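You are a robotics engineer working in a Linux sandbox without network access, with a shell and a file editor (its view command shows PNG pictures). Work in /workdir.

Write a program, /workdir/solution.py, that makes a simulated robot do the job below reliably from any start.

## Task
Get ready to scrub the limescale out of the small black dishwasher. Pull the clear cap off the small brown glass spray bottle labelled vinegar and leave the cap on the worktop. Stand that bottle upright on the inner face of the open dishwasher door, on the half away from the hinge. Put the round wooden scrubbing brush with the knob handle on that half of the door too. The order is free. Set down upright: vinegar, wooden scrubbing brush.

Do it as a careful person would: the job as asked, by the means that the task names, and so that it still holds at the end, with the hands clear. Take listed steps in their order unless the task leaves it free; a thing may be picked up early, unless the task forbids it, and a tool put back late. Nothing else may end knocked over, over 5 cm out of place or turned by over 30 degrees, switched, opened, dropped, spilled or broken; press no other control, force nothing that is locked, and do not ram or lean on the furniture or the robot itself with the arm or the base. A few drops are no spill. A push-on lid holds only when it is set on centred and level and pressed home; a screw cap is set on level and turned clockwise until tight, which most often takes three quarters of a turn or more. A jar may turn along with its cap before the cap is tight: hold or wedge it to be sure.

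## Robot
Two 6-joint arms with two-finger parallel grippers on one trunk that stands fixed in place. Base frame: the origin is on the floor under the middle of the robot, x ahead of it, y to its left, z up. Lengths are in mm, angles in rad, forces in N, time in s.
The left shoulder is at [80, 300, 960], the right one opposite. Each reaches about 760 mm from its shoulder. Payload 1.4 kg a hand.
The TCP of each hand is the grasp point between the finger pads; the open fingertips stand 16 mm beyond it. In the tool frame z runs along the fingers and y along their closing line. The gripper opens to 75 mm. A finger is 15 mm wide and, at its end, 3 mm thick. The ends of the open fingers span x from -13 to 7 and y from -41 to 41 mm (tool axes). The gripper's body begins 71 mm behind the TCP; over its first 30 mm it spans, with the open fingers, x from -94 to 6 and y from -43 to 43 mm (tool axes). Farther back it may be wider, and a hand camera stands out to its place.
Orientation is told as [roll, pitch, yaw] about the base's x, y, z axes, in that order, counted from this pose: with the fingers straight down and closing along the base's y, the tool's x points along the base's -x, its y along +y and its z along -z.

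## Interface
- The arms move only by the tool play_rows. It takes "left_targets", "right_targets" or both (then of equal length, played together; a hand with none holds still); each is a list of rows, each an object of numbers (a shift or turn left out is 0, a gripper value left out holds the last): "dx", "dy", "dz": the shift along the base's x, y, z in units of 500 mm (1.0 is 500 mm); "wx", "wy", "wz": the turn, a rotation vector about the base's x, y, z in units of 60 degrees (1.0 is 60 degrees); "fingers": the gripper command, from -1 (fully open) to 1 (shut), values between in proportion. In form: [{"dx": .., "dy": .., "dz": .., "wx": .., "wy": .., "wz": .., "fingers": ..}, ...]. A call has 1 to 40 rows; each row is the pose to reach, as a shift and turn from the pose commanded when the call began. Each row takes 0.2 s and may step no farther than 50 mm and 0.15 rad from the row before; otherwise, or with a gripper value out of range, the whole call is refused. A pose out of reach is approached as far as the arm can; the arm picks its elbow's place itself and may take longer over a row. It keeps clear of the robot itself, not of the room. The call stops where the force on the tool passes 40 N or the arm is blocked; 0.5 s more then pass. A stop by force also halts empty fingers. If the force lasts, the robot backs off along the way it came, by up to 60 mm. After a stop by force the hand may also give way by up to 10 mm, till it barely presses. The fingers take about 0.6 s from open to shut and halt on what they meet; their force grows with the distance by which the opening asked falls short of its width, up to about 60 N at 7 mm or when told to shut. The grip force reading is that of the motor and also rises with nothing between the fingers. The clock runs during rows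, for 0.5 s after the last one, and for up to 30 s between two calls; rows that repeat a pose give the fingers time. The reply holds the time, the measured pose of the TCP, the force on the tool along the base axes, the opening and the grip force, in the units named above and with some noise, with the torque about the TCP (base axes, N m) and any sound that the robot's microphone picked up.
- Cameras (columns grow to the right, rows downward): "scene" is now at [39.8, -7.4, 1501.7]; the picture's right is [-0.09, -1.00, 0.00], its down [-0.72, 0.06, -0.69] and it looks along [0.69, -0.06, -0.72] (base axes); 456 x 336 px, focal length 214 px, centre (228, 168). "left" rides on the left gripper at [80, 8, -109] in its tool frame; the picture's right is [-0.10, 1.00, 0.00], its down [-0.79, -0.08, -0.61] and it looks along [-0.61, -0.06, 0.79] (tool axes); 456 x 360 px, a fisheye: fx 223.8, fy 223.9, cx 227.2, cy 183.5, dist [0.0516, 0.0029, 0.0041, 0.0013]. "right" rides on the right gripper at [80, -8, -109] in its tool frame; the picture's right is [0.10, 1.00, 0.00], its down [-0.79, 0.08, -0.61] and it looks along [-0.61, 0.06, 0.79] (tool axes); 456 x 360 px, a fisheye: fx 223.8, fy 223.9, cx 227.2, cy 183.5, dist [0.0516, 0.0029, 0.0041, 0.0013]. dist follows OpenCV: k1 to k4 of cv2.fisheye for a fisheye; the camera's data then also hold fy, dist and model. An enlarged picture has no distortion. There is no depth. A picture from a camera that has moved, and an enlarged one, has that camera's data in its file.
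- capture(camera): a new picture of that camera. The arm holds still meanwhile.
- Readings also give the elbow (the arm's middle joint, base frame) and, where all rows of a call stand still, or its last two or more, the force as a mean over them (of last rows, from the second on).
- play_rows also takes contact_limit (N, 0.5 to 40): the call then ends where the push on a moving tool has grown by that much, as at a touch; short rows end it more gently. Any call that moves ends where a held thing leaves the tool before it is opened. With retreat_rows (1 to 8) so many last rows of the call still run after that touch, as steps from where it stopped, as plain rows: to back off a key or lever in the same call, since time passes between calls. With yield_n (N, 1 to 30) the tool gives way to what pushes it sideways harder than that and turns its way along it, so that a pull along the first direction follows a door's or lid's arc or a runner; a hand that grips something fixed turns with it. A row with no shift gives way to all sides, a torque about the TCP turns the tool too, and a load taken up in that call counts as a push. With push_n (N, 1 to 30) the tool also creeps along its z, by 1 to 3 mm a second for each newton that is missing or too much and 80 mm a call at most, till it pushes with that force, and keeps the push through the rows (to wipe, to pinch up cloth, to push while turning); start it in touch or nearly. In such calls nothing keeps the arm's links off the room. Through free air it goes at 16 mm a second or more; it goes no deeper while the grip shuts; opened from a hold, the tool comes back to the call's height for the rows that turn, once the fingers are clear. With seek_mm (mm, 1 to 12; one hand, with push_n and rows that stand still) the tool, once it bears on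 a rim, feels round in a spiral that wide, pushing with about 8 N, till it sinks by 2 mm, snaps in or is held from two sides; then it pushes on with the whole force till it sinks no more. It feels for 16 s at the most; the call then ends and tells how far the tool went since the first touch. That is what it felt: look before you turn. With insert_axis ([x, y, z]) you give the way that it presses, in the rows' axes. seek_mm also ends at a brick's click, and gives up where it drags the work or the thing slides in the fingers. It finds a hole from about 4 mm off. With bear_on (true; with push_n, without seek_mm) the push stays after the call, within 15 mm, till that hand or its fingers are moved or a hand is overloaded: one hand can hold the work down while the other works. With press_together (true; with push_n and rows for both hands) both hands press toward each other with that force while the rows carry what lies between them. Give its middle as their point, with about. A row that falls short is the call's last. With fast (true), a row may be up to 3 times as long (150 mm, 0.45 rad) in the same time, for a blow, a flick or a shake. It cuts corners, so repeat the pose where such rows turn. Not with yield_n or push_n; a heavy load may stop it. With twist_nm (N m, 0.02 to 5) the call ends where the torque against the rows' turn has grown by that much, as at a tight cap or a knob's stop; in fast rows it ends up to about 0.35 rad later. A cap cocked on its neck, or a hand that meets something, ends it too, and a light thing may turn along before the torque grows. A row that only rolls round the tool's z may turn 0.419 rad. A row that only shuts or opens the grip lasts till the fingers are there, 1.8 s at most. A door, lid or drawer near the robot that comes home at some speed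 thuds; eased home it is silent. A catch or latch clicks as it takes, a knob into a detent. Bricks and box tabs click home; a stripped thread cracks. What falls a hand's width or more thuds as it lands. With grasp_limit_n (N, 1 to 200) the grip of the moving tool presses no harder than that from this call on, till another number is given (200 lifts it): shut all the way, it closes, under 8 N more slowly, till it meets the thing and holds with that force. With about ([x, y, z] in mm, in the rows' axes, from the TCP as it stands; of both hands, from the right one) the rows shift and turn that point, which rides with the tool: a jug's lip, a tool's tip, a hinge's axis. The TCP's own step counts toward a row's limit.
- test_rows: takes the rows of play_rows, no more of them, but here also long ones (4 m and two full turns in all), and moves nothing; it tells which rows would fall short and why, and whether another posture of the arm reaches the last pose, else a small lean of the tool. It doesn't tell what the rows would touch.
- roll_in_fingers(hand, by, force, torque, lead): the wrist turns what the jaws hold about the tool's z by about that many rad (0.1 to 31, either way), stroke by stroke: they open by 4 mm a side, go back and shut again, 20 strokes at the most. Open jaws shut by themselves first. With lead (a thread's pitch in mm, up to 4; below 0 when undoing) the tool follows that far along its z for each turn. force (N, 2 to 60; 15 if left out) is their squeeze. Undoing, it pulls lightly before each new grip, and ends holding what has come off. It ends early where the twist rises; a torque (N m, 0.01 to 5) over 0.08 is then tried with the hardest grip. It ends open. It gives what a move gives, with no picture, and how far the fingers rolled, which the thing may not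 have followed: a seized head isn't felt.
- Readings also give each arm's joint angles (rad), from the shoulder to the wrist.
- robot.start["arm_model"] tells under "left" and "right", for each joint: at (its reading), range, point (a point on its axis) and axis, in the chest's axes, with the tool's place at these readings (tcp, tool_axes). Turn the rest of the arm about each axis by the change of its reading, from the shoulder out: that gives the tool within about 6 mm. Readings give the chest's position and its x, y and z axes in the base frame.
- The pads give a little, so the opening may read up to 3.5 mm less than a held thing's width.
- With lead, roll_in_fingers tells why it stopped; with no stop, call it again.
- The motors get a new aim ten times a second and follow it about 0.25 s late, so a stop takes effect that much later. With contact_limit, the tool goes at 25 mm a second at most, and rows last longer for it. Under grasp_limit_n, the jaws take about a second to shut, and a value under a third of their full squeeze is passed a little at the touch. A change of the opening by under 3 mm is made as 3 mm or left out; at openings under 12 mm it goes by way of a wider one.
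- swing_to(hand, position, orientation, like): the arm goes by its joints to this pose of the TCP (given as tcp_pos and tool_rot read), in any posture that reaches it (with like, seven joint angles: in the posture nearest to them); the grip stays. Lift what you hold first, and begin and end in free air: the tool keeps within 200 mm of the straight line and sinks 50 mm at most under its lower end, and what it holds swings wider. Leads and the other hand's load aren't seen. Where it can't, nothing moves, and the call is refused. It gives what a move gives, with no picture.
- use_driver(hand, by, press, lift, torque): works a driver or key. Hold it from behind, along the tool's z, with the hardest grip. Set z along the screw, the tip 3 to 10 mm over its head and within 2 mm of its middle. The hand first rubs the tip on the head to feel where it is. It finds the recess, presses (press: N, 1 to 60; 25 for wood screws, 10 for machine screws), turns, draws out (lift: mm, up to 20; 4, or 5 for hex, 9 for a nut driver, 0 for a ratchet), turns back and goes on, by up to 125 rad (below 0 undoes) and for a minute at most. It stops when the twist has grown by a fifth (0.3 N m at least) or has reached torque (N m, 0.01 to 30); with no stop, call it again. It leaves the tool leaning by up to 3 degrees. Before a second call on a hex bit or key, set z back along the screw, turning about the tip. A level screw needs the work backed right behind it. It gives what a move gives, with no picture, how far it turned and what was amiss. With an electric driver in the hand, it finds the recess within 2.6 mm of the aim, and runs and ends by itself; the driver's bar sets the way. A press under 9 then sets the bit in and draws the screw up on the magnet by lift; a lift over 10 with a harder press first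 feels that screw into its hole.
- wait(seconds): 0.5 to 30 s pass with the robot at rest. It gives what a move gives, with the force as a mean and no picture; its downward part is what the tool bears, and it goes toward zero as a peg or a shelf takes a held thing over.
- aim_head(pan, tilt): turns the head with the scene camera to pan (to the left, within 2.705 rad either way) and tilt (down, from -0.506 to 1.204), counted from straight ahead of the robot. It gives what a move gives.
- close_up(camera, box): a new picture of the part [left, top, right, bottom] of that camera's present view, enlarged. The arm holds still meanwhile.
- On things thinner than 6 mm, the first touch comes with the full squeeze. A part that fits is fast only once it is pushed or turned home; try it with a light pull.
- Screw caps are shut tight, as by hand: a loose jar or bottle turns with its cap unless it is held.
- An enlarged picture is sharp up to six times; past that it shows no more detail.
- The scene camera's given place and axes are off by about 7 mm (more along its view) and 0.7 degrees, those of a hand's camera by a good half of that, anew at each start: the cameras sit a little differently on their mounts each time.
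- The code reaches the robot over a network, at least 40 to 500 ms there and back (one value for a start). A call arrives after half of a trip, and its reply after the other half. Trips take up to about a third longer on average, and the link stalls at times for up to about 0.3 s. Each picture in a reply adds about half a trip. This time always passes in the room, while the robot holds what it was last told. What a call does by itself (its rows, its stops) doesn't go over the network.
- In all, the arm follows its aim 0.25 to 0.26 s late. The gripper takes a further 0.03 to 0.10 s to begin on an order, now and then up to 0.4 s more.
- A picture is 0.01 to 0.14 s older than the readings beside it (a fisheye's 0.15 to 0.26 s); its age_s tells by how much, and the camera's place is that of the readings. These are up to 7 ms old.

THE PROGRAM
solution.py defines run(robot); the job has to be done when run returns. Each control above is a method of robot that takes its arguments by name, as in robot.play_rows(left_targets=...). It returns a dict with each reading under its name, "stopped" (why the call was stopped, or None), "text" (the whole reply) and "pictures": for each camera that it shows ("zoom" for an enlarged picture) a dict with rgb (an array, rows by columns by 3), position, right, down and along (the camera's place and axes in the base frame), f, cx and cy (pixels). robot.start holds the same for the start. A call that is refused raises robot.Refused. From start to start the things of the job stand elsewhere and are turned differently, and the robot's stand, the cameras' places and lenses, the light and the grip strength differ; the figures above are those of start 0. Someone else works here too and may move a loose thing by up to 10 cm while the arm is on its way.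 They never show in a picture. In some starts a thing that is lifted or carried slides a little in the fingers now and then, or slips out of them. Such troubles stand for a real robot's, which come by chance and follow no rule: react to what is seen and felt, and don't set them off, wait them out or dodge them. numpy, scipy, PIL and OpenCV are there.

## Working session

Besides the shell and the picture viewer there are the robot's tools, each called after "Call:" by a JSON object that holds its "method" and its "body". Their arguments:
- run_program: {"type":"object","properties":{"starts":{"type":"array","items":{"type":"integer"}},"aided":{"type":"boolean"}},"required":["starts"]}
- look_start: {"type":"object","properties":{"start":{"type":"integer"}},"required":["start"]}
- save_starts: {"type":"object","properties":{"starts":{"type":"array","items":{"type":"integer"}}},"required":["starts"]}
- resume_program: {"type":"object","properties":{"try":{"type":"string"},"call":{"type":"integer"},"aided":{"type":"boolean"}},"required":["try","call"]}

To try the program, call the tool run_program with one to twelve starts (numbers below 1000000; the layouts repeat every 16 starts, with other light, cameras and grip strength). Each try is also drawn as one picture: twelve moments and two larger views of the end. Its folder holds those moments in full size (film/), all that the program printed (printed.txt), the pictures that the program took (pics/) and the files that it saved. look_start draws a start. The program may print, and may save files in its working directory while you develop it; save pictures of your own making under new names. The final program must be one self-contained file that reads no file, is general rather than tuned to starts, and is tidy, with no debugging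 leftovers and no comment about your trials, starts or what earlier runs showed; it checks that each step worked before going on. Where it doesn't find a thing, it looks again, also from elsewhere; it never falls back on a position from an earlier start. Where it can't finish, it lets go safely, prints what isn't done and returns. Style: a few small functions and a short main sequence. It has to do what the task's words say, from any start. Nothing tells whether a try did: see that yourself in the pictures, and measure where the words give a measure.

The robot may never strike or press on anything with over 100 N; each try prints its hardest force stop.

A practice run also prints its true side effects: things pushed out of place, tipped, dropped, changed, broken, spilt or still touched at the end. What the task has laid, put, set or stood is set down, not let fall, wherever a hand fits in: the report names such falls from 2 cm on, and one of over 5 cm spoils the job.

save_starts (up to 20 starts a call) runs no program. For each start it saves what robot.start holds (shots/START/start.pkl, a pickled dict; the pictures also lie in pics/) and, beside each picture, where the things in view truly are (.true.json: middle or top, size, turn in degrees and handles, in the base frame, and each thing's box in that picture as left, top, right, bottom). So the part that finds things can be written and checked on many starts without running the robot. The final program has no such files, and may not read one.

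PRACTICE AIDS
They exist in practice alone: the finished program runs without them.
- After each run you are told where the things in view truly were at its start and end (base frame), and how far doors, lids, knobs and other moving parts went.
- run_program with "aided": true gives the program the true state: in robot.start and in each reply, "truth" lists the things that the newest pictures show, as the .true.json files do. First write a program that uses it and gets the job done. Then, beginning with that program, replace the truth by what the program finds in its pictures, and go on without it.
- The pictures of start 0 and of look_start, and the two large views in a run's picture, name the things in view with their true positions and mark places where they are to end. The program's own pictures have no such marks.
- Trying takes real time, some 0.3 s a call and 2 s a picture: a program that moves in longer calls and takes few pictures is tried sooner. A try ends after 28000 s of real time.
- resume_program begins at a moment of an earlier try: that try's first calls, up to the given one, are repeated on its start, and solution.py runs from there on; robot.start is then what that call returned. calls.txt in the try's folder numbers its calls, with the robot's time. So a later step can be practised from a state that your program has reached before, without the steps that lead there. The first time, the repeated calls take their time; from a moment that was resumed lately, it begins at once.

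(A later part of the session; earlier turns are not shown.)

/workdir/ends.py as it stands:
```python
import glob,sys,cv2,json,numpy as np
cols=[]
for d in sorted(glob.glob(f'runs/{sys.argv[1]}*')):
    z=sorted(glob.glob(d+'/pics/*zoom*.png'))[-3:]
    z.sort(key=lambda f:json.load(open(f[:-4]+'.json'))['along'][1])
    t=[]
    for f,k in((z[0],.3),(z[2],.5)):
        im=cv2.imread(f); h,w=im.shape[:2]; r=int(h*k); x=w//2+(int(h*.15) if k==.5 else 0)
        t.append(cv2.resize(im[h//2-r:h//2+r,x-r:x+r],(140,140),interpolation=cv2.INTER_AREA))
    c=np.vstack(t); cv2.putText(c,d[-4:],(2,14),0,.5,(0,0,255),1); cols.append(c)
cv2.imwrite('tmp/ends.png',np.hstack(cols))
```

Call:
{"method": "run_program", "body": {"starts": [3200,3201,3202,3203,3204,3205,3206,3207,3208,3209]}}

```text
start 3200: the program ran to its end; ended at 259 s after 176 calls; force stops 0; side effects: none; picture: runs/032_start3200/film.png
truly, at the start (base frame, mm): vinegar mister middle [757.0, -175.0, 915.0], turned -176.0 degrees; open dishwasher door top [555.0, 201.0, 1008.0], turned 0.0 degrees; wooden scrubbing brush middle [600.0, -200.0, 907.0], turned 0.0 degrees; dishwasher door middle [631.0, 200.0, 987.0], turned to 89.0 degrees (shut 0.0, open 89.0)
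truly, at the end (base frame, mm): vinegar mister middle [536.0, 257.0, 1064.0], turned -11.0 degrees; open dishwasher door top [555.0, 201.0, 1008.0], turned 0.0 degrees; wooden scrubbing brush middle [547.0, 141.0, 1055.0], turned 32.0 degrees; vinegar mister button middle [537.0, 257.0, 1130.0], slid to -0.0 (shut 0.0, open 4.0); potted plant middle [374.0, 859.0, 1185.0], turned 0.0 degrees; vinegar mister cap middle [606.0, -200.0, 874.0], turned 162.0 degrees
truly, parts that move: dishwasher door turns from 0 (shut) to 89 (open) degrees: 89 at the start, 89 to 89 on the way, 89 at the end; vinegar mister button slides from 0 (shut) to 4 (open) mm: -0 at the start, -0 to -0 on the way, -0 at the end; top kitchen unit drawer slides from 0 (shut) to 655 (open) mm: 0 at the start, 0 to 0 on the way, 0 at the end; start key slides from 0 (shut) to 2 (open) mm: -0 at the start, -0 to -0 on the way, -0 at the end; power key slides from 0 (shut) to 2 (open) mm: -0 at the start, -0 to -0 on the way, -0 at the end; second kitchen unit drawer slides from 0 (shut) to 655 (open) mm: 0 at the start, 0 to 0 on the way, 0 at the end; sign slider slides from 0 (shut) to 58 (open) mm: 0 at the start, 0 to 0 on the way, 0 at the end; tub light button slides from 0 (shut) to 2 (open) mm: -0 at the start, -0 to -0 on the way, -0 at the end

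start 3201: the program ran to its end; ended at 290 s after 185 calls; force stops 0; side effects: none; picture: runs/032_start3201/film.png
truly, at the start (base frame, mm): vinegar mister middle [651.0, -243.0, 915.0], turned 86.0 degrees; open dishwasher door top [555.0, 251.0, 1008.0], turned 0.0 degrees; wooden scrubbing brush middle [600.0, -150.0, 907.0], turned 0.0 degrees; vinegar mister cap middle [651.0, -243.0, 978.0], turned 86.0 degrees; vinegar mister button middle [651.0, -243.0, 981.0], slid to -0.0 (shut 0.0, open 4.0); dishwasher door middle [631.0, 250.0, 987.0], turned to 89.0 degrees (shut 0.0, open 89.0)
truly, at the end (base frame, mm): vinegar mister middle [554.0, 303.0, 1063.0], turned -102.0 degrees; open dishwasher door top [555.0, 251.0, 1008.0], turned 0.0 degrees; wooden scrubbing brush middle [551.0, 174.0, 1055.0], turned 34.0 degrees; vinegar mister button middle [555.0, 303.0, 1129.0], slid to -0.0 (shut 0.0, open 4.0); dishwasher door middle [631.0, 251.0, 987.0], turned to 89.0 degrees (shut 0.0, open 89.0); potted plant middle [374.0, 909.0, 1185.0], turned 0.0 degrees; vinegar mister cap middle [607.0, -155.0, 874.0], turned 89.0 degrees
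truly, parts that move: vinegar mister button slides from 0 (shut) to 4 (open) mm: -0 at the start, -0 to -0 on the way, -0 at the end; dishwasher door turns from 0 (shut) to 89 (open) degrees: 89 at the start, 89 to 89 on the way, 89 at the end; top kitchen unit drawer slides from 0 (shut) to 655 (open) mm: 0 at the start, 0 to 0 on the way, 0 at the end; start key slides from 0 (shut) to 2 (open) mm: -0 at the start, -0 to -0 on the way, -0 at the end; power key slides from 0 (shut) to 2 (open) mm: -0 at the start, -0 to -0 on the way, -0 at the end; second kitchen unit drawer slides from 0 (shut) to 655 (open) mm: 0 at the start, 0 to 0 on the way, 0 at the end; sign slider slides from 0 (shut) to 58 (open) mm: 0 at the start, 0 to 0 on the way, 0 at the end; tub light button slides from 0 (shut) to 2 (open) mm: -0 at the start, -0 to -0 on the way, -0 at the end

start 3202: the program ran to its end; ended at 280 s after 189 calls; force stops 0; side effects: none; picture: runs/032_start3202/film.png
truly, at the start (base frame, mm): vinegar mister middle [681.0, -214.0, 915.0], turned -37.0 degrees; open dishwasher door top [555.0, 201.0, 1008.0], turned 0.0 degrees; wooden scrubbing brush middle [600.0, -200.0, 907.0], turned 0.0 degrees; vinegar mister cap middle [681.0, -214.0, 978.0], turned -37.0 degrees; dishwasher door middle [631.0, 200.0, 987.0], turned to 89.0 degrees (shut 0.0, open 89.0)
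truly, at the end (base frame, mm): vinegar mister middle [544.0, 258.0, 1064.0], turned 132.0 degrees; open dishwasher door top [555.0, 201.0, 1008.0], turned 0.0 degrees; wooden scrubbing brush middle [542.0, 141.0, 1055.0], turned 32.0 degrees; vinegar mister button middle [545.0, 258.0, 1129.0], slid to -0.0 (shut 0.0, open 4.0); potted plant middle [374.0, 859.0, 1185.0], turned 0.0 degrees; vinegar mister cap middle [612.0, -198.0, 874.0], turned -33.0 degrees
truly, parts that move: dishwasher door turns from 0 (shut) to 89 (open) degrees: 89 at the start, 89 to 89 on the way, 89 at the end; vinegar mister button slides from 0 (shut) to 4 (open) mm: -0 at the start, -0 to -0 on the way, -0 at the end; start key slides from 0 (shut) to 2 (open) mm: -0 at the start, -0 to -0 on the way, -0 at the end; power key slides from 0 (shut) to 2 (open) mm: -0 at the start, -0 to -0 on the way, -0 at the end; top kitchen unit drawer slides from 0 (shut) to 655 (open) mm: 0 at the start, 0 to 0 on the way, 0 at the end; second kitchen unit drawer slides from 0 (shut) to 655 (open) mm: 0 at the start, 0 to 0 on the way, 0 at the end; sign slider slides from 0 (shut) to 58 (open) mm: 0 at the start, 0 to 0 on the way, 0 at the end; tub light button slides from 0 (shut) to 2 (open) mm: -0 at the start, -0 to -0 on the way, -0 at the end

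start 3203: the program ran to its end; ended at 349 s after 197 calls; force stops 0; side effects: none; picture: runs/032_start3203/film.png
truly, at the start (base frame, mm): vinegar mister middle [657.0, -323.0, 915.0], turned 118.0 degrees; open dishwasher door top [605.0, 151.0, 1008.0], turned 0.0 degrees; wooden scrubbing brush middle [650.0, -250.0, 907.0], turned 0.0 degrees; vinegar mister cap middle [657.0, -323.0, 978.0], turned 118.0 degrees; vinegar mister button middle [657.0, -323.0, 981.0], slid to -0.0 (shut 0.0, open 4.0); dishwasher door middle [681.0, 150.0, 987.0], turned to 89.0 degrees (shut 0.0, open 89.0)
truly, at the end (base frame, mm): vinegar mister middle [592.0, 208.0, 1064.0], turned -45.0 degrees; open dishwasher door top [605.0, 151.0, 1008.0], turned 0.0 degrees; wooden scrubbing brush middle [594.0, 85.0, 1055.0], turned 25.0 degrees; potted plant middle [424.0, 809.0, 1185.0], turned 0.0 degrees; vinegar mister cap middle [664.0, -326.0, 874.0], turned 156.0 degrees; vinegar mister button middle [593.0, 208.0, 1129.0], slid to -0.0 (shut 0.0, open 4.0)
truly, parts that move: vinegar mister button slides from 0 (shut) to 4 (open) mm: -0 at the start, -0 to -0 on the way, -0 at the end; dishwasher door turns from 0 (shut) to 89 (open) degrees: 89 at the start, 89 to 89 on the way, 89 at the end; start key slides from 0 (shut) to 2 (open) mm: -0 at the start, -0 to -0 on the way, -0 at the end; power key slides from 0 (shut) to 2 (open) mm: -0 at the start, -0 to -0 on the way, -0 at the end; top kitchen unit drawer slides from 0 (shut) to 655 (open) mm: 0 at the start, 0 to 0 on the way, 0 at the end; second kitchen unit drawer slides from 0 (shut) to 655 (open) mm: 0 at the start, 0 to 0 on the way, 0 at the end; sign slider slides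 from 0 (shut) to 58 (open) mm: 0 at the start, 0 to 0 on the way, 0 at the end; tub light button slides from 0 (shut) to 2 (open) mm: -0 at the start, -0 to -0 on the way, -0 at the end
Trouble: the brush is not where the right hand expected it

start 3204: the program ran to its end; ended at 316 s after 175 calls; force stops 0; side effects: none; picture: runs/032_start3204/film.png
truly, at the start (base frame, mm): vinegar mister middle [742.0, -309.0, 915.0], turned -51.0 degrees; open dishwasher door top [555.0, 201.0, 1008.0], turned 0.0 degrees; wooden scrubbing brush middle [600.0, -200.0, 907.0], turned 0.0 degrees; dishwasher door middle [631.0, 200.0, 987.0], turned to 89.0 degrees (shut 0.0, open 89.0); vinegar mister cap middle [742.0, -309.0, 978.0], turned -51.0 degrees; vinegar mister button middle [742.0, -309.0, 981.0], slid to -0.0 (shut 0.0, open 4.0)
truly, at the end (base frame, mm): vinegar mister middle [549.0, 263.0, 1063.0], turned 135.0 degrees; open dishwasher door top [555.0, 201.0, 1008.0], turned 0.0 degrees; wooden scrubbing brush middle [531.0, 142.0, 1055.0], turned 32.0 degrees; vinegar mister button middle [550.0, 263.0, 1129.0], slid to -0.0 (shut 0.0, open 4.0); potted plant middle [374.0, 859.0, 1185.0], turned 0.0 degrees; vinegar mister cap middle [609.0, -199.0, 874.0], turned -36.0 degrees
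truly, parts that move: dishwasher door turns from 0 (shut) to 89 (open) degrees: 89 at the start, 89 to 89 on the way, 89 at the end; vinegar mister button slides from 0 (shut) to 4 (open) mm: -0 at the start, -0 to -0 on the way, -0 at the end; start key slides from 0 (shut) to 2 (open) mm: -0 at the start, -0 to -0 on the way, -0 at the end; power key slides from 0 (shut) to 2 (open) mm: -0 at the start, -0 to -0 on the way, -0 at the end; top kitchen unit drawer slides from 0 (shut) to 655 (open) mm: 0 at the start, 0 to 0 on the way, 0 at the end; second kitchen unit drawer slides from 0 (shut) to 655 (open) mm: 0 at the start, 0 to 0 on the way, 0 at the end; sign slider slides from 0 (shut) to 58 (open) mm: 0 at the start, 0 to 0 on the way, 0 at the end; tub light button slides from 0 (shut) to 2 (open) mm: -0 at the start, -0 to -0 on the way, -0 at the end

start 3205: the program ran to its end; ended at 355 s after 196 calls; force stops 0; side effects: none; picture: runs/032_start3205/film.png
truly, at the start (base frame, mm): vinegar mister middle [654.0, -128.0, 915.0], turned -27.0 degrees; open dishwasher door top [555.0, 201.0, 1008.0], turned 0.0 degrees; wooden scrubbing brush middle [600.0, -200.0, 907.0], turned 0.0 degrees; vinegar mister cap middle [654.0, -128.0, 978.0], turned -27.0 degrees; vinegar mister button middle [654.0, -128.0, 981.0], slid to -0.0 (shut 0.0, open 4.0); dishwasher door middle [631.0, 200.0, 987.0], turned to 89.0 degrees (shut 0.0, open 89.0)
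truly, at the end (base frame, mm): vinegar mister middle [539.0, 255.0, 1064.0], turned 137.0 degrees; open dishwasher door top [555.0, 201.0, 1008.0], turned 0.0 degrees; wooden scrubbing brush middle [543.0, 132.0, 1055.0], turned 19.0 degrees; vinegar mister button middle [541.0, 255.0, 1129.0], slid to -0.0 (shut 0.0, open 4.0); potted plant middle [374.0, 859.0, 1185.0], turned 0.0 degrees; vinegar mister cap middle [535.0, -148.0, 874.0], turned -24.0 degrees
truly, parts that move: vinegar mister button slides from 0 (shut) to 4 (open) mm: -0 at the start, -0 to -0 on the way, -0 at the end; dishwasher door turns from 0 (shut) to 89 (open) degrees: 89 at the start, 89 to 89 on the way, 89 at the end; top kitchen unit drawer slides from 0 (shut) to 655 (open) mm: 0 at the start, 0 to 0 on the way, 0 at the end; start key slides from 0 (shut) to 2 (open) mm: -0 at the start, -0 to -0 on the way, -0 at the end; power key slides from 0 (shut) to 2 (open) mm: -0 at the start, -0 to -0 on the way, -0 at the end; sign slider slides from 0 (shut) to 58 (open) mm: 0 at the start, 0 to 0 on the way, 0 at the end; tub light button slides from 0 (shut) to 2 (open) mm: -0 at the start, -0 to -0 on the way, -0 at the end; water tank slides from 0 (shut) to 200 (open) mm: 0 at the start, 0 to 0 on the way, 0 at the end
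Trouble: the brush is not where the right hand expected it

start 3206: the program ran to its end; ended at 315 s after 189 calls; force stops 0; side effects: none; picture: runs/032_start3206/film.png
truly, at the start (base frame, mm): vinegar mister middle [664.0, -227.0, 915.0], turned -86.0 degrees; open dishwasher door top [555.0, 201.0, 1008.0], turned 0.0 degrees; wooden scrubbing brush middle [600.0, -200.0, 907.0], turned 0.0 degrees; vinegar mister cap middle [664.0, -227.0, 978.0], turned -86.0 degrees; vinegar mister button middle [664.0, -227.0, 981.0], slid to -0.0 (shut 0.0, open 4.0); dishwasher door middle [631.0, 200.0, 987.0], turned to 89.0 degrees (shut 0.0, open 89.0)
truly, at the end (base frame, mm): vinegar mister middle [548.0, 264.0, 1063.0], turned 85.0 degrees; open dishwasher door top [555.0, 201.0, 1008.0], turned 0.0 degrees; wooden scrubbing brush middle [536.0, 126.0, 1055.0], turned 62.0 degrees; vinegar mister button middle [549.0, 264.0, 1129.0], slid to -0.0 (shut 0.0, open 4.0); vinegar mister cap middle [566.0, -265.0, 874.0], turned -90.0 degrees; potted plant middle [374.0, 859.0, 1185.0], turned 0.0 degrees
truly, parts that move: vinegar mister button slides from 0 (shut) to 4 (open) mm: -0 at the start, -0 to -0 on the way, -0 at the end; dishwasher door turns from 0 (shut) to 89 (open) degrees: 89 at the start, 89 to 89 on the way, 89 at the end; top kitchen unit drawer slides from 0 (shut) to 655 (open) mm: 0 at the start, 0 to 0 on the way, 0 at the end; start key slides from 0 (shut) to 2 (open) mm: -0 at the start, -0 to -0 on the way, -0 at the end; power key slides from 0 (shut) to 2 (open) mm: -0 at the start, -0 to -0 on the way, -0 at the end; second kitchen unit drawer slides from 0 (shut) to 655 (open) mm: 0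 at the start, 0 to 0 on the way, 0 at the end; tub light button slides from 0 (shut) to 2 (open) mm: -0 at the start, -0 to -0 on the way, -0 at the end; sign slider slides from 0 (shut) to 58 (open) mm: 0 at the start, 0 to 0 on the way, 0 at the end
Trouble: the brush is not where the right hand expected it

start 3207: the program ran to its end; ended at 304 s after 195 calls; force stops 0; side effects: none; picture: runs/032_start3207/film.png
truly, at the start (base frame, mm): vinegar mister middle [626.0, -129.0, 915.0], turned 115.0 degrees; open dishwasher door top [505.0, 201.0, 1008.0], turned 0.0 degrees; wooden scrubbing brush middle [550.0, -200.0, 907.0], turned 0.0 degrees; vinegar mister cap middle [626.0, -129.0, 978.0], turned 115.0 degrees; vinegar mister button middle [626.0, -129.0, 981.0], slid to -0.0 (shut 0.0, open 4.0); dishwasher door middle [581.0, 200.0, 987.0], turned to 89.0 degrees (shut 0.0, open 89.0); herbs jar clip middle [762.0, 416.0, 787.0], turned to -0.0 degrees (shut 0.0, open 80.0); turmeric jar clip middle [766.0, 493.0, 787.0], turned to -0.0 degrees (shut 0.0, open 80.0); chilli jar clip middle [769.0, 303.0, 787.0], turned to -0.0 degrees (shut 0.0, open 80.0); top kitchen unit drawer middle [773.0, -375.0, 733.0], slid to 0.0 (shut 0.0, open 655.0); herbs jar lid middle [800.0, 429.0, 809.0], turned to -0.0 degrees (shut 0.0, open 150.0); chilli jar lid middle [800.0, 329.0, 809.0], turned to -0.0 degrees (shut 0.0, open 150.0); herbs jar middle [796.0, 428.0, 766.0], turned -70.0 degrees; turmeric jar lid middle [801.0, 513.0, 809.0], turned to -0.0 degrees (shut 0.0, open 150.0); chilli jar middle [796.0, 327.0, 766.0], turned -50.0 degrees; pepper jar clip middle [768.0, 209.0, 787.0], turned to -0.0 degrees (shut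 0.0, open 80.0)
truly, at the end (base frame, mm): vinegar mister middle [499.0, 262.0, 1063.0], turned -84.0 degrees; open dishwasher door top [505.0, 201.0, 1008.0], turned 0.0 degrees; wooden scrubbing brush middle [488.0, 144.0, 1055.0], turned 33.0 degrees; vinegar mister button middle [501.0, 262.0, 1129.0], slid to -0.0 (shut 0.0, open 4.0); potted plant middle [324.0, 859.0, 1185.0], turned 0.0 degrees; vinegar mister cap middle [564.0, -197.0, 874.0], turned 107.0 degrees; dishwasher door middle [581.0, 201.0, 987.0], turned to 89.0 degrees (shut 0.0, open 89.0)
truly, parts that move: vinegar mister button slides from 0 (shut) to 4 (open) mm: -0 at the start, -0 to -0 on the way, -0 at the end; dishwasher door turns from 0 (shut) to 89 (open) degrees: 89 at the start, 89 to 89 on the way, 89 at the end; herbs jar clip turns from 0 (shut) to 80 (open) degrees: -0 at the start, -0 to -0 on the way, -0 at the end; turmeric jar clip turns from 0 (shut) to 80 (open) degrees: -0 at the start, -0 to -0 on the way, -0 at the end; chilli jar clip turns from 0 (shut) to 80 (open) degrees: -0 at the start, -0 to -0 on the way, -0 at the end; top kitchen unit drawer slides from 0 (shut) to 655 (open) mm: 0 at the start, 0 to 0 on the way, 0 at the end; herbs jar lid turns from 0 (shut) to 150 (open) degrees: -0 at the start, -0 to -0 on the way, -0 at the end; chilli jar lid turns from 0 (shut) to 150 (open) degrees: -0 at the start, -0 to -0 on the way, -0 at the end

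start 3208: the program ran to its end; ended at 246 s after 178 calls; force stops 0; side effects: none; picture: runs/032_start3208/film.png
truly, at the start (base frame, mm): vinegar mister middle [618.0, -141.0, 915.0], turned -117.0 degrees; open dishwasher door top [455.0, 301.0, 1008.0], turned 0.0 degrees; wooden scrubbing brush middle [500.0, -100.0, 907.0], turned 0.0 degrees; vinegar mister cap middle [618.0, -141.0, 978.0], turned -117.0 degrees; vinegar mister button middle [618.0, -141.0, 981.0], slid to -0.0 (shut 0.0, open 4.0); dishwasher door middle [531.0, 300.0, 987.0], turned to 89.0 degrees (shut 0.0, open 89.0); top kitchen unit drawer middle [723.0, -275.0, 733.0], slid to 0.0 (shut 0.0, open 655.0); spray arm middle [745.0, -420.0, 868.0], turned 84.0 degrees; second kitchen unit drawer middle [723.0, -275.0, 600.0], slid to 0.0 (shut 0.0, open 655.0); nail brush middle [815.0, -430.0, 877.0], turned 88.0 degrees
truly, at the end (base frame, mm): vinegar mister middle [444.0, 359.0, 1064.0], turned 44.0 degrees; open dishwasher door top [455.0, 301.0, 1008.0], turned 0.0 degrees; wooden scrubbing brush middle [446.0, 238.0, 1055.0], turned 31.0 degrees; vinegar mister button middle [446.0, 359.0, 1129.0], slid to -0.0 (shut 0.0, open 4.0); dishwasher door middle [531.0, 301.0, 987.0], turned to 89.0 degrees (shut 0.0, open 89.0); spray arm middle [745.0, -420.0, 868.0], turned 84.0 degrees; sponge middle [730.0, -620.0, 876.0]
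truly, parts that move: vinegar mister button slides from 0 (shut) to 4 (open) mm: -0 at the start, -0 to -0 on the way, -0 at the end; dishwasher door turns from 0 (shut) to 89 (open) degrees: 89 at the start, 89 to 89 on the way, 89 at the end; top kitchen unit drawer slides from 0 (shut) to 655 (open) mm: 0 at the start, 0 to 0 on the way, 0 at the end; second kitchen unit drawer slides from 0 (shut) to 655 (open) mm: 0 at the start, 0 to 0 on the way, 0 at the end; start key slides from 0 (shut) to 2 (open) mm: -0 at the start, -0 to -0 on the way, -0 at the end; power key slides from 0 (shut) to 2 (open) mm: -0 at the start, -0 to -0 on the way, -0 at the end; sign slider slides from 0 (shut) to 58 (open) mm: 0 at the start, 0 to 0 on the way, 0 at the end; tub light button slides from 0 (shut) to 2 (open) mm: -0 at the start, -0 to -0 on the way, -0 at the end

start 3209: the program ran to its end; ended at 290 s after 205 calls; force stops 0; side effects: none; picture: runs/032_start3209/film.png
truly, at the start (base frame, mm): vinegar mister middle [630.0, -84.0, 915.0], turned -161.0 degrees; open dishwasher door top [555.0, 251.0, 1008.0], turned 0.0 degrees; wooden scrubbing brush middle [600.0, -150.0, 907.0], turned 0.0 degrees; vinegar mister cap middle [630.0, -84.0, 978.0], turned -161.0 degrees; vinegar mister button middle [630.0, -84.0, 981.0], slid to -0.0 (shut 0.0, open 4.0); dishwasher door middle [631.0, 250.0, 987.0], turned to 89.0 degrees (shut 0.0, open 89.0)
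truly, at the end (base frame, mm): vinegar mister middle [551.0, 312.0, 1063.0], turned -5.0 degrees; open dishwasher door top [555.0, 251.0, 1008.0], turned 0.0 degrees; wooden scrubbing brush middle [554.0, 200.0, 1055.0], turned 86.0 degrees; vinegar mister button middle [552.0, 312.0, 1129.0], slid to -0.0 (shut 0.0, open 4.0); vinegar mister cap middle [579.0, -235.0, 874.0], turned -175.0 degrees; potted plant middle [374.0, 909.0, 1185.0], turned 0.0 degrees; dishwasher door middle [631.0, 251.0, 987.0], turned to 89.0 degrees (shut 0.0, open 89.0)
truly, parts that move: vinegar mister button slides from 0 (shut) to 4 (open) mm: -0 at the start, -0 to -0 on the way, -0 at the end; dishwasher door turns from 0 (shut) to 89 (open) degrees: 89 at the start, 89 to 89 on the way, 89 at the end; top kitchen unit drawer slides from 0 (shut) to 655 (open) mm: 0 at the start, 0 to 0 on the way, 0 at the end; start key slides from 0 (shut) to 2 (open) mm: -0 at the start, -0 to -0 on the way, -0 at the end; power key slides from 0 (shut) to 2 (open) mm: -0 at the start, -0 to -0 on the way, -0 at the end; second kitchen unit drawer slides from 0 (shut) to 655 (open) mm: 0 at the start, 0 to 0 on the way, 0 at the end; tub light button slides from 0 (shut) to 2 (open) mm: -0 at the start, -0 to -0 on the way, -0 at the end; sign slider slides from 0 (shut) to 58 (open) mm: 0 at the start, 0 to 0 on the way, 0 at the end
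Trouble: the brush is not where the right hand expected it
```

```bash
cd /workdir && ls && python3 ends.py 032 && wc -l solution.py && cat mk.sh
```

```text
dbg.py
ed.py
ends.py
ev.py
ev1.py
ev2.py
ev3.py
ev4.py
ev5.py
ev6.py
ev7.py
fit0.py
lib0.py
lie.py
mk.sh
mkset.py
mkset2.py
mont.py
pics
replay.py
resume_tail.py
runs
shots
show.py
slides.py
slip.py
solution.py
src
src_008
src_013
src_019
src_024
src_032
start0
stats.py
t1.py
t2.py
t3.py
t4.py
t5.py
t6.py
tilt.py
tip_tail.py
tmp
trb.py
770 solution.py
cd /workdir; cat src/a_vision.py src/b_arm.py src/c_task.py > solution.py; [ "$1" = final ] || cat src/z_debug.py >> solution.py; python3 -c "import solution"; wc -l solution.py
```

```bash
cd /workdir && sed -n 1,400p solution.py
```

```text
"""Uncap the vinegar mister and stand it and the scrubbing brush on the open dishwasher door.

Things are found by fitting their known outlines to the edges in a picture: roughly with the
head camera, then with a hand's camera relative to its own fingers. The right hand fetches both
things, and rights them if they have fallen over. The left hand takes the bottle over, holds it
while the right pulls the cap, and sets it down.
Lengths are in mm; headings and dips (fingers below the horizontal) are in degrees.
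"""
from collections import namedtuple

import cv2
import numpy as np
from scipy.optimize import least_squares
from scipy.spatial.distance import cdist
from scipy.spatial.transform import Rotation

UP = np.array([0.0, 0.0, 1.0])
LEVEL = np.eye(3)
FINGERS_DOWN = np.diag([-1.0, 1.0, -1.0])
WORKTOP_Z, DOOR_Z = 860.0, 1008.0

Fit = namedtuple("Fit", "origin axes score", defaults=(LEVEL, 0))
SURE, CLEAR, FAINT = 0.62, 0.5, 0.35  # the least scores in a wide search, near an expected place, and in a hand


class Trouble(Exception):
    """A step did not work."""


# ---------------------------------------------------------------- geometry and outlines

def unit(v):
    return v / np.linalg.norm(v, axis=-1, keepdims=True)


def turn(vector):
    return Rotation.from_rotvec(vector).as_matrix()


def azimuth(vector):
    return np.arctan2(vector[1], vector[0])


def circle(angles):
    return np.c_[np.cos(angles), np.sin(angles), 0 * angles]


def grid(spans, steps):
    """All offsets within +-spans, at the given steps."""
    ticks = [np.arange(-(span // step), span // step + 1) * step for span, step in zip(spans, steps)]
    return np.stack(np.meshgrid(*ticks, indexing="ij"), -1).reshape(-1, 3).astype(float)


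def silhouette(profile, eye):
    """Points and tangents of the outline of a turned solid [(radius, height)], seen from eye."""
    ring = circle(np.linspace(0, 2 * np.pi, 48, endpoint=False))
    rays = np.array([radius * ring + height * UP for radius, height in profile]) - eye
    view = unit(rays[[0, -1]].mean((0, 1)))
    side = unit(np.cross(view, UP))
    plane = np.array([side, np.cross(side, view)])
    depth = rays @ view
    scale = 8 * depth.mean()
    flat = rays @ plane.T / depth[..., None] * scale
    corner = flat.min((0, 1)) - 2
    pixels = np.round(flat - corner).astype(np.int32)
    mask = np.zeros(pixels.max((0, 1))[::-1] + 3, np.uint8)
    for rings in zip(pixels, pixels[1:]):
        cv2.fillConvexPoly(mask, cv2.convexHull(np.vstack(rings)), 1)
    line = cv2.findContours(mask, cv2.RETR_EXTERNAL, cv2.CHAIN_APPROX_NONE)[0][0][:, 0] + corner
    tangents = (np.roll(line, -6, 0) - np.roll(line, 6, 0))[::20] @ plane
    depths = depth.ravel()[cdist(line[::20], flat.reshape(-1, 2)).argmin(1)]
    return eye + (view + line[::20] @ plane / scale) * depths[:, None], unit(tangents)


def turned(*profiles):
    """The shape (eye -> outline) of turned solids on one axis."""
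    return lambda eye: [np.vstack(part) for part in zip(*(silhouette(p, eye) for p in profiles))]


def bottle_shape(*profiles):
    """A turned shape without the stretch that a pale label covers, and with the near rim of its base."""
    def shape(eye):
        points, tangents = turned(*profiles)(eye)
        bare = (points[:, 2] < 11) | (points[:, 2] > 52)
        rim = circle(azimuth(eye) + np.linspace(-1.2, 1.2, 20))
        return np.r_[points[bare], profiles[0][0][0] * rim], np.r_[tangents[bare], np.cross(UP, rim)]
    return shape


def brush_shape(eye):
    """The wood alone, unless the ragged bristles face the eye and hide it."""
    return silhouette(BRISTLE_PROFILE + BRUSH_PROFILE if unit(eye)[2] < -0.2 else BRUSH_PROFILE, eye)


def wire(step, *lines):
    """The shape (eye -> outline) of fixed polylines."""
    rows = []
    for line in map(np.array, lines):
        for a, b in zip(line, line[1:]):
            count = max(1, round(np.linalg.norm(b - a) / step))
            rows += [(a + (b - a) * (i + 0.5) / count, unit(b - a)) for i in range(count)]
    return lambda eye: np.array(rows).swapaxes(0, 1)


def rounded(x, y, half_x, half_y, radius):
    """A level rounded rectangle."""
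    line = [(x + sx * (half_x - radius) + radius * np.cos(a), y + sy * (half_y - radius) + radius * np.sin(a), 0)
            for k, (sx, sy) in enumerate([(1, 1), (-1, 1), (-1, -1), (1, -1)])
            for a in np.linspace(k, k + 1, 7) * np.pi / 2]
    return line + line[:1]


FINGER = np.array([(5.7, 59.5, -45.4), (6.2, 48.7, -19.8), (5.9, 45.2, -10.6), (6.4, 40, 16),
                   (5.7, 37.6, 16), (-4.9, 37.7, 16.7), (-17.9, 37.7, 2.7), (-38.9, 39.1, -21.1)])
OPEN_FINGERS = wire(2.5, FINGER, FINGER * [1, -1, 1])
# The door's edge and window, about the middle of the flat part of its outer half.
DOOR = wire(10, rounded(70, -3, 189, 166, 50), rounded(119, -33, 60, 60, 48))

BOTTLE_PROFILE = [(20, 0), (22.5, 3), (22.5, 66), (20.5, 73), (15.5, 79.5), (8.8, 83.5), (8.8, 87.3),
                  (11.5, 87.3), (11.5, 102), (7.3, 104), (7.3, 111.5), (5.7, 112), (5.7, 127)]
CAP_PROFILE = [(10.6, 104), (10.2, 106), (9.4, 131), (8, 133)]
BRISTLE_PROFILE = [(22, 1), (19, 23)]
BRUSH_PROFILE = [(21, 24), (22.5, 27.5), (22, 37), (10.7, 48), (10.2, 61), (15.3, 81.5), (12, 91.5), (7, 94)]

Thing = namedtuple("Thing", "name shape height")
BOTTLE = Thing("bottle", bottle_shape(BOTTLE_PROFILE), 127)
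CAPPED = Thing("capped bottle", bottle_shape(BOTTLE_PROFILE, CAP_PROFILE), 133)
BRUSH = Thing("brush", brush_shape, 94)
CAP = Thing("cap", turned([(r, h - 104) for r, h in CAP_PROFILE]), 29)


# ---------------------------------------------------------------- fitting outlines to pictures

def camera_axes(picture):
    return np.c_[picture["right"], picture["down"], picture["along"]]


def project(picture, points):
    local = (points - picture["position"]) @ camera_axes(picture)
    if "dist" in picture:
        off_axis = np.linalg.norm(local[..., :2], axis=-1) + 1e-9
        angle = np.arctan2(off_axis, local[..., 2])
        scale = angle * np.polyval([*picture["dist"][::-1], 1], angle ** 2) / off_axis
    else:
        scale = 1 / local[..., 2]
    focal = [picture["f"], picture.get("fy", picture["f"])]
    return local[..., :2] * scale[..., None] * focal + [picture["cx"], picture["cy"]]


def sample(image, pixels, border=cv2.BORDER_CONSTANT):
    return cv2.remap(image, np.float32(pixels - 0.5), None, cv2.INTER_LINEAR, borderMode=border)


def colours(picture, blur):
    lab = cv2.cvtColor(np.float32(picture["rgb"]) / 255, cv2.COLOR_RGB2Lab)
    return cv2.GaussianBlur(lab * np.float32([1, 1.5, 1.5]), (0, 0), blur)


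def edge_field(picture, blur):
    """Each pixel's edge direction as a doubled angle, of length near 1 on a clear edge."""
    lab = colours(picture, blur)
    gx, gy = (cv2.Sobel(lab, cv2.CV_32F, *order, scale=blur / 8) for order in ((1, 0), (0, 1)))
    xx, yy, xy = ((a * b).sum(2) for a, b in ((gx, gx), (gy, gy), (gx, gy)))
    return np.dstack([xx - yy, 2 * xy]) / (xx + yy + 1)[..., None]


def outline(picture, shape, origin, axes):
    """A placed shape's outline points, and their normals in the picture."""
    points, tangents = shape((picture["position"] - origin) @ axes)
    points = origin + points @ axes.T
    along = unit(project(picture, points + tangents @ axes.T) - project(picture, points))
    return points, along[:, ::-1] * [1, -1]


def agreement(picture, field, shape, origin, axes, offsets):
    """How well the outline lies on the picture's edges (up to 1) at each offset."""
    points, normals = outline(picture, shape, origin, axes)
    doubled = np.c_[normals[:, 0] ** 2 - normals[:, 1] ** 2, 2 * normals.prod(1)]
    return np.concatenate([np.einsum("ijk,jk->i", sample(field, project(picture, points + part[:, None])), doubled)
                           for part in np.array_split(offsets, len(offsets) // 1000 + 1)]) / len(points)


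def refine(picture, shape, origin, axes, slack):
    """Pull the outline onto the nearest edges; slack is the play in x, y, z (mm) and about them (rad)."""
    lab, total = colours(picture, 0.7), np.zeros(6)
    for width in (5, 4, 3, 2, 2):
        points, normals = outline(picture, shape, origin, axes)
        across = np.arange(-width, width + 0.1, 0.2)
        lines = project(picture, points)[:, None] + normals[:, None] * across[:, None]
        inner, outer = (sample(lab, lines + s * normals[:, None], cv2.BORDER_REPLICATE) for s in (-0.8, 0.8))
        contrast = np.linalg.norm(outer - inner, axis=-1) * np.exp(-0.3 * (across / width) ** 2)
        edges = lines[np.arange(len(lines)), contrast.argmax(1)]
        weight = np.minimum(contrast.max(1) / 6, 1) * ((edges > 2) & (edges + 2 < lab.shape[1::-1])).all(1)
        middle = points.mean(0)

        def moved(x, p):
            return (p - middle) @ turn((x * slack)[3:]).T + middle + (x * slack)[:3]

        def misfit(x):
            gap = ((project(picture, moved(x, points)) - edges) * normals).sum(1)
            return np.r_[2 * weight * gap / np.hypot(1, 2.5 * gap / width), total + x]

        x = least_squares(misfit, np.zeros(6), max_nfev=8).x
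        origin, axes, total = moved(x, origin), turn((x * slack)[3:]) @ axes, total + x
    return Fit(origin, axes, agreement(picture, edge_field(picture, 1), shape, origin, axes, np.zeros((1, 3)))[0])


def match(picture, shape, origin, attitudes, offsets, slack):
    """The best fit of a shape, searched over the given attitudes and offsets from origin."""
    field, fits = edge_field(picture, 1.6), []
    scores = np.array([agreement(picture, field, shape, origin, axes, offsets) for axes in attitudes])
    for _ in range(3):
        i, j = np.unravel_index(scores.argmax(), scores.shape)
        fits.append(refine(picture, shape, origin + offsets[j], attitudes[i], slack))
        scores[:, np.linalg.norm(offsets - offsets[j], axis=1) < 15] -= 1
    return max(fits, key=lambda fit: fit.score)


def locate(picture, thing, foot, axes, span):
    """A thing's place and lean, searched within span (across, up, along the view) of where it is expected."""
    ray = foot + axes[:, 2] * thing.height / 2 - picture["position"]
    view, side = unit(ray), unit(np.cross(ray, UP))
    step = 2.5 * np.linalg.norm(ray) / picture["f"]
    offsets = grid(span, [step, step, np.linalg.norm(ray) / 25]) @ [side, np.cross(side, view), view]
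    attitudes = [turn(view * angle) @ axes for angle in np.radians([-8, -4, 0, 4, 8])]
    return match(picture, thing.shape, foot, attitudes, offsets, [10, 10, 10, 0.04, 0.04, 0.04])


def standing(picture, thing, middle, span):
    """The best fit of a thing upright on a level surface, within span of middle."""
    return match(picture, thing.shape, middle, [LEVEL], grid([span, span, 0], [3, 3, 1]), [10, 10, 0, 0, 0, 0])


def lying(picture, thing, middle, span):
    """The best fit of a thing on its side on a level surface, within span of middle."""
    attitudes = turn(1.64 * circle(np.radians(np.arange(0, 360, 10))))
    return match(picture, thing.shape, middle + 24 * UP, attitudes, grid([span, span, 0], [4, 4, 1]),
                 [10, 10, 1, 0.05, 0.05, 0.1])


# ---------------------------------------------------------------- the head and the arms

class Head:
    """The scene camera."""

    def __init__(self, robot):
        self.robot, self.place = robot, robot.start["pictures"]["scene"]["position"]
        self.error = np.zeros(3)  # of what it places straight ahead

    def look(self, point, radius):
        """Face a point and take a close-up of what lies within radius of it."""
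        x, y, z = point - self.place
        self.robot.aim_head(pan=float(np.arctan2(y, x)), tilt=float(min(np.arctan2(-z, np.hypot(x, y)), 1.2)))
        view = self.robot.capture(camera="scene")["pictures"]["scene"]
        size = np.array(view["rgb"].shape[1::-1])
        half = size / size[1] * radius * view["f"] / np.linalg.norm(point - view["position"])
        middle = np.clip(project(view, point), half, size - half)
        box = [int(v) for v in np.r_[middle - half, middle + half]]
        return self.robot.close_up(camera="scene", box=box)["pictures"]["zoom"]

    def learn(self, seen, found):
        """Take in that what it saw at one place was found by a hand at another."""
        self.error = turn(-azimuth(seen) * UP) @ (seen - found) * [1, 1, 0]

    def corrected(self, seen):
        return seen - 0.8 * turn(azimuth(seen) * UP) @ self.error


def attitude(heading, dip):
    """Tool axes with the closing line level."""
    return Rotation.from_euler("yz", [dip - 90, heading], degrees=True).as_matrix() @ FINGERS_DOWN


def direction(heading):
    return circle(np.radians([heading]))[0]


def ahead(axes):
    """The level direction in which the fingers point."""
    return unit(axes[:, 2] * [1, 1, 0])


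def between(axes, other):
    return Rotation.from_matrix(other @ axes.T).as_rotvec()


def ramp(shift, spin, count):
    """Rows that make this shift and turn in count even steps, then rest."""
    whole = np.r_[np.divide(shift, 500), np.divide(spin, np.pi / 3)]
    return [dict(zip(("dx", "dy", "dz", "wx", "wy", "wz"), (whole * share).tolist()))
            for share in [*np.arange(1, count + 1) / count, 1]]


JOINT_STIFFNESS = np.array([80, 80, 80, 80, 10, 10, 10])  # N m per rad
PARKED = {"left": (np.array([330, 520, 1150]), attitude(30, 35)),
          "right": (np.array([400, -480, 1130]), attitude(-28, 25))}

# A held thing as it is seen, and the direction that has to point up for it to stand; all in tool axes.
Load = namedtuple("Load", "thing foot axes up")


class Arm:
    """One arm with its gripper and camera. Its moves are reckoned from where it is read to be."""

    def __init__(self, robot, side):
        self.robot, self.side = robot, side
        self.model = {key: np.array(value) for key, value in robot.start["arm_model"][side].items()}
        self.base = self.model["point"][0] + robot.start["chest position"]
        self.mount_error = np.zeros(3)
        self.load = None
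        self.note(robot.start)

    def note(self, reply):
        self.place = np.array(reply[self.side + "_tcp_pos"])
        self.axes = Rotation.from_euler("xyz", reply[self.side + "_tool_rot"]).as_matrix() @ FINGERS_DOWN
        self.gap = reply[self.side + "_finger_gap"]
        self.joints = np.array(reply[self.side + "_joint angles"])

    def bearing(self, point):
        return np.degrees(azimuth(point - self.base))

    def reaches(self, place, axes):
        wrist = place - axes @ [44, 0, 240] - self.base
        return np.hypot(np.hypot(*wrist[:2]) - 20, wrist[2] - 41) < 508

    def reaching(self, place, axes):
        """These tool axes, with the fingers raised as far as it takes to reach place."""
        while axes[2, 2] < 0 and not self.reaches(place, axes):
            axes = turn(0.01 * direction(self.bearing(place) - 90)) @ axes
        return axes

    def from_above(self, place, heading, dips):
        """The tool axes that reach place and close across the heading, the steepest first."""
        options = [turn(roll * direction(heading)) @ attitude(heading, dip)
                   for dip in dips for roll in np.linspace(-0.8, 0.8, 33)]
        return sorted((axes for axes in options if self.reaches(place, axes)), key=lambda axes: axes[2, 2])

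    def chain(self, joints):
        """For these joint angles: the tool's place and axes, and each joint's lever to the tool and axis."""
        spin, shift, points, axes = LEVEL, np.zeros(3), [], []
        for point, axis, angle in zip(self.model["point"], self.model["axis"], joints - self.model["at"]):
            points.append(spin @ point + shift)
            axes.append(spin @ axis)
            spin = spin @ turn(axis * angle)
            shift = points[-1] - spin @ point
        place = spin @ self.model["tcp"] + shift
        return place, spin @ self.model["tool_axes"].T, place - points, np.array(axes)

    def strained(self, joints, force):
        """The pose to command so that the soft joints, held at these angles, exert just this force."""
        levers, axes = self.chain(joints)[2:]
        return self.chain(joints + np.cross(axes, levers / 1000) @ force / JOINT_STIFFNESS)[:2]

    def play(self, rows, **options):
        reply = self.robot.play_rows(**{self.side + "_targets": rows}, **options)
        self.note(reply)
        if self.load and self.gap < 8:
            thing, self.load = self.load.thing, None
            raise Trouble(f"the {thing.name} slipped out of the {self.side} hand")
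        if reply["stopped"]:
            raise Trouble(f"the {self.side} arm {reply['stopped']}")

    def shift(self, by, spin=(0, 0, 0), step=30):
        self.play(ramp(by, spin, min(38, 1 + int(max(np.linalg.norm(by) / step, np.linalg.norm(spin) / 0.1)))))

    def move(self, place, axes, step=30):
        self.shift(place - self.place, between(self.axes, self.reaching(place, axes)), step)

    def settle(self, place, axes, within=1.2):
        """Move, and make up for the joints' sag and friction; the last bit mostly by turning the wrist."""
        axes = self.reaching(place, axes)
        for _ in range(3):
            if np.linalg.norm(place - self.place) > 7 or np.linalg.norm(between(self.axes, axes)) > 0.05:
                self.move(place, axes, step=15)
        for _ in range(7):
            lever, miss = self.chain(self.joints)[2][4], place - self.place
            spin = np.cross(lever, miss) / (lever @ lever)
            if abs(miss @ unit(lever)) > within + 1:
                self.shift(miss, spin)
            elif np.linalg.norm(np.cross(spin, lever)) > within:
                self.shift(np.cross(spin, lever), spin)

    def rise(self, height):
        if self.place[2] < height:
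            self.move(np.r_[self.place[:2], height], self.axes, step=15)

    def park(self):
        place, axes = PARKED[self.side]
        if np.linalg.norm(place - self.place) > 30:
            self.rise(place[2] - 30)
            self.move(place, axes)

    def open(self, gap=75):
        self.load = None
        self.play([{"fingers": 1 - min(gap, 75) / 37.5}] * 2)

    def shut(self, force):
        self.play([{"fingers": 1}] * 3, grasp_limit_n=force)

    def release(self, wider=30):
```

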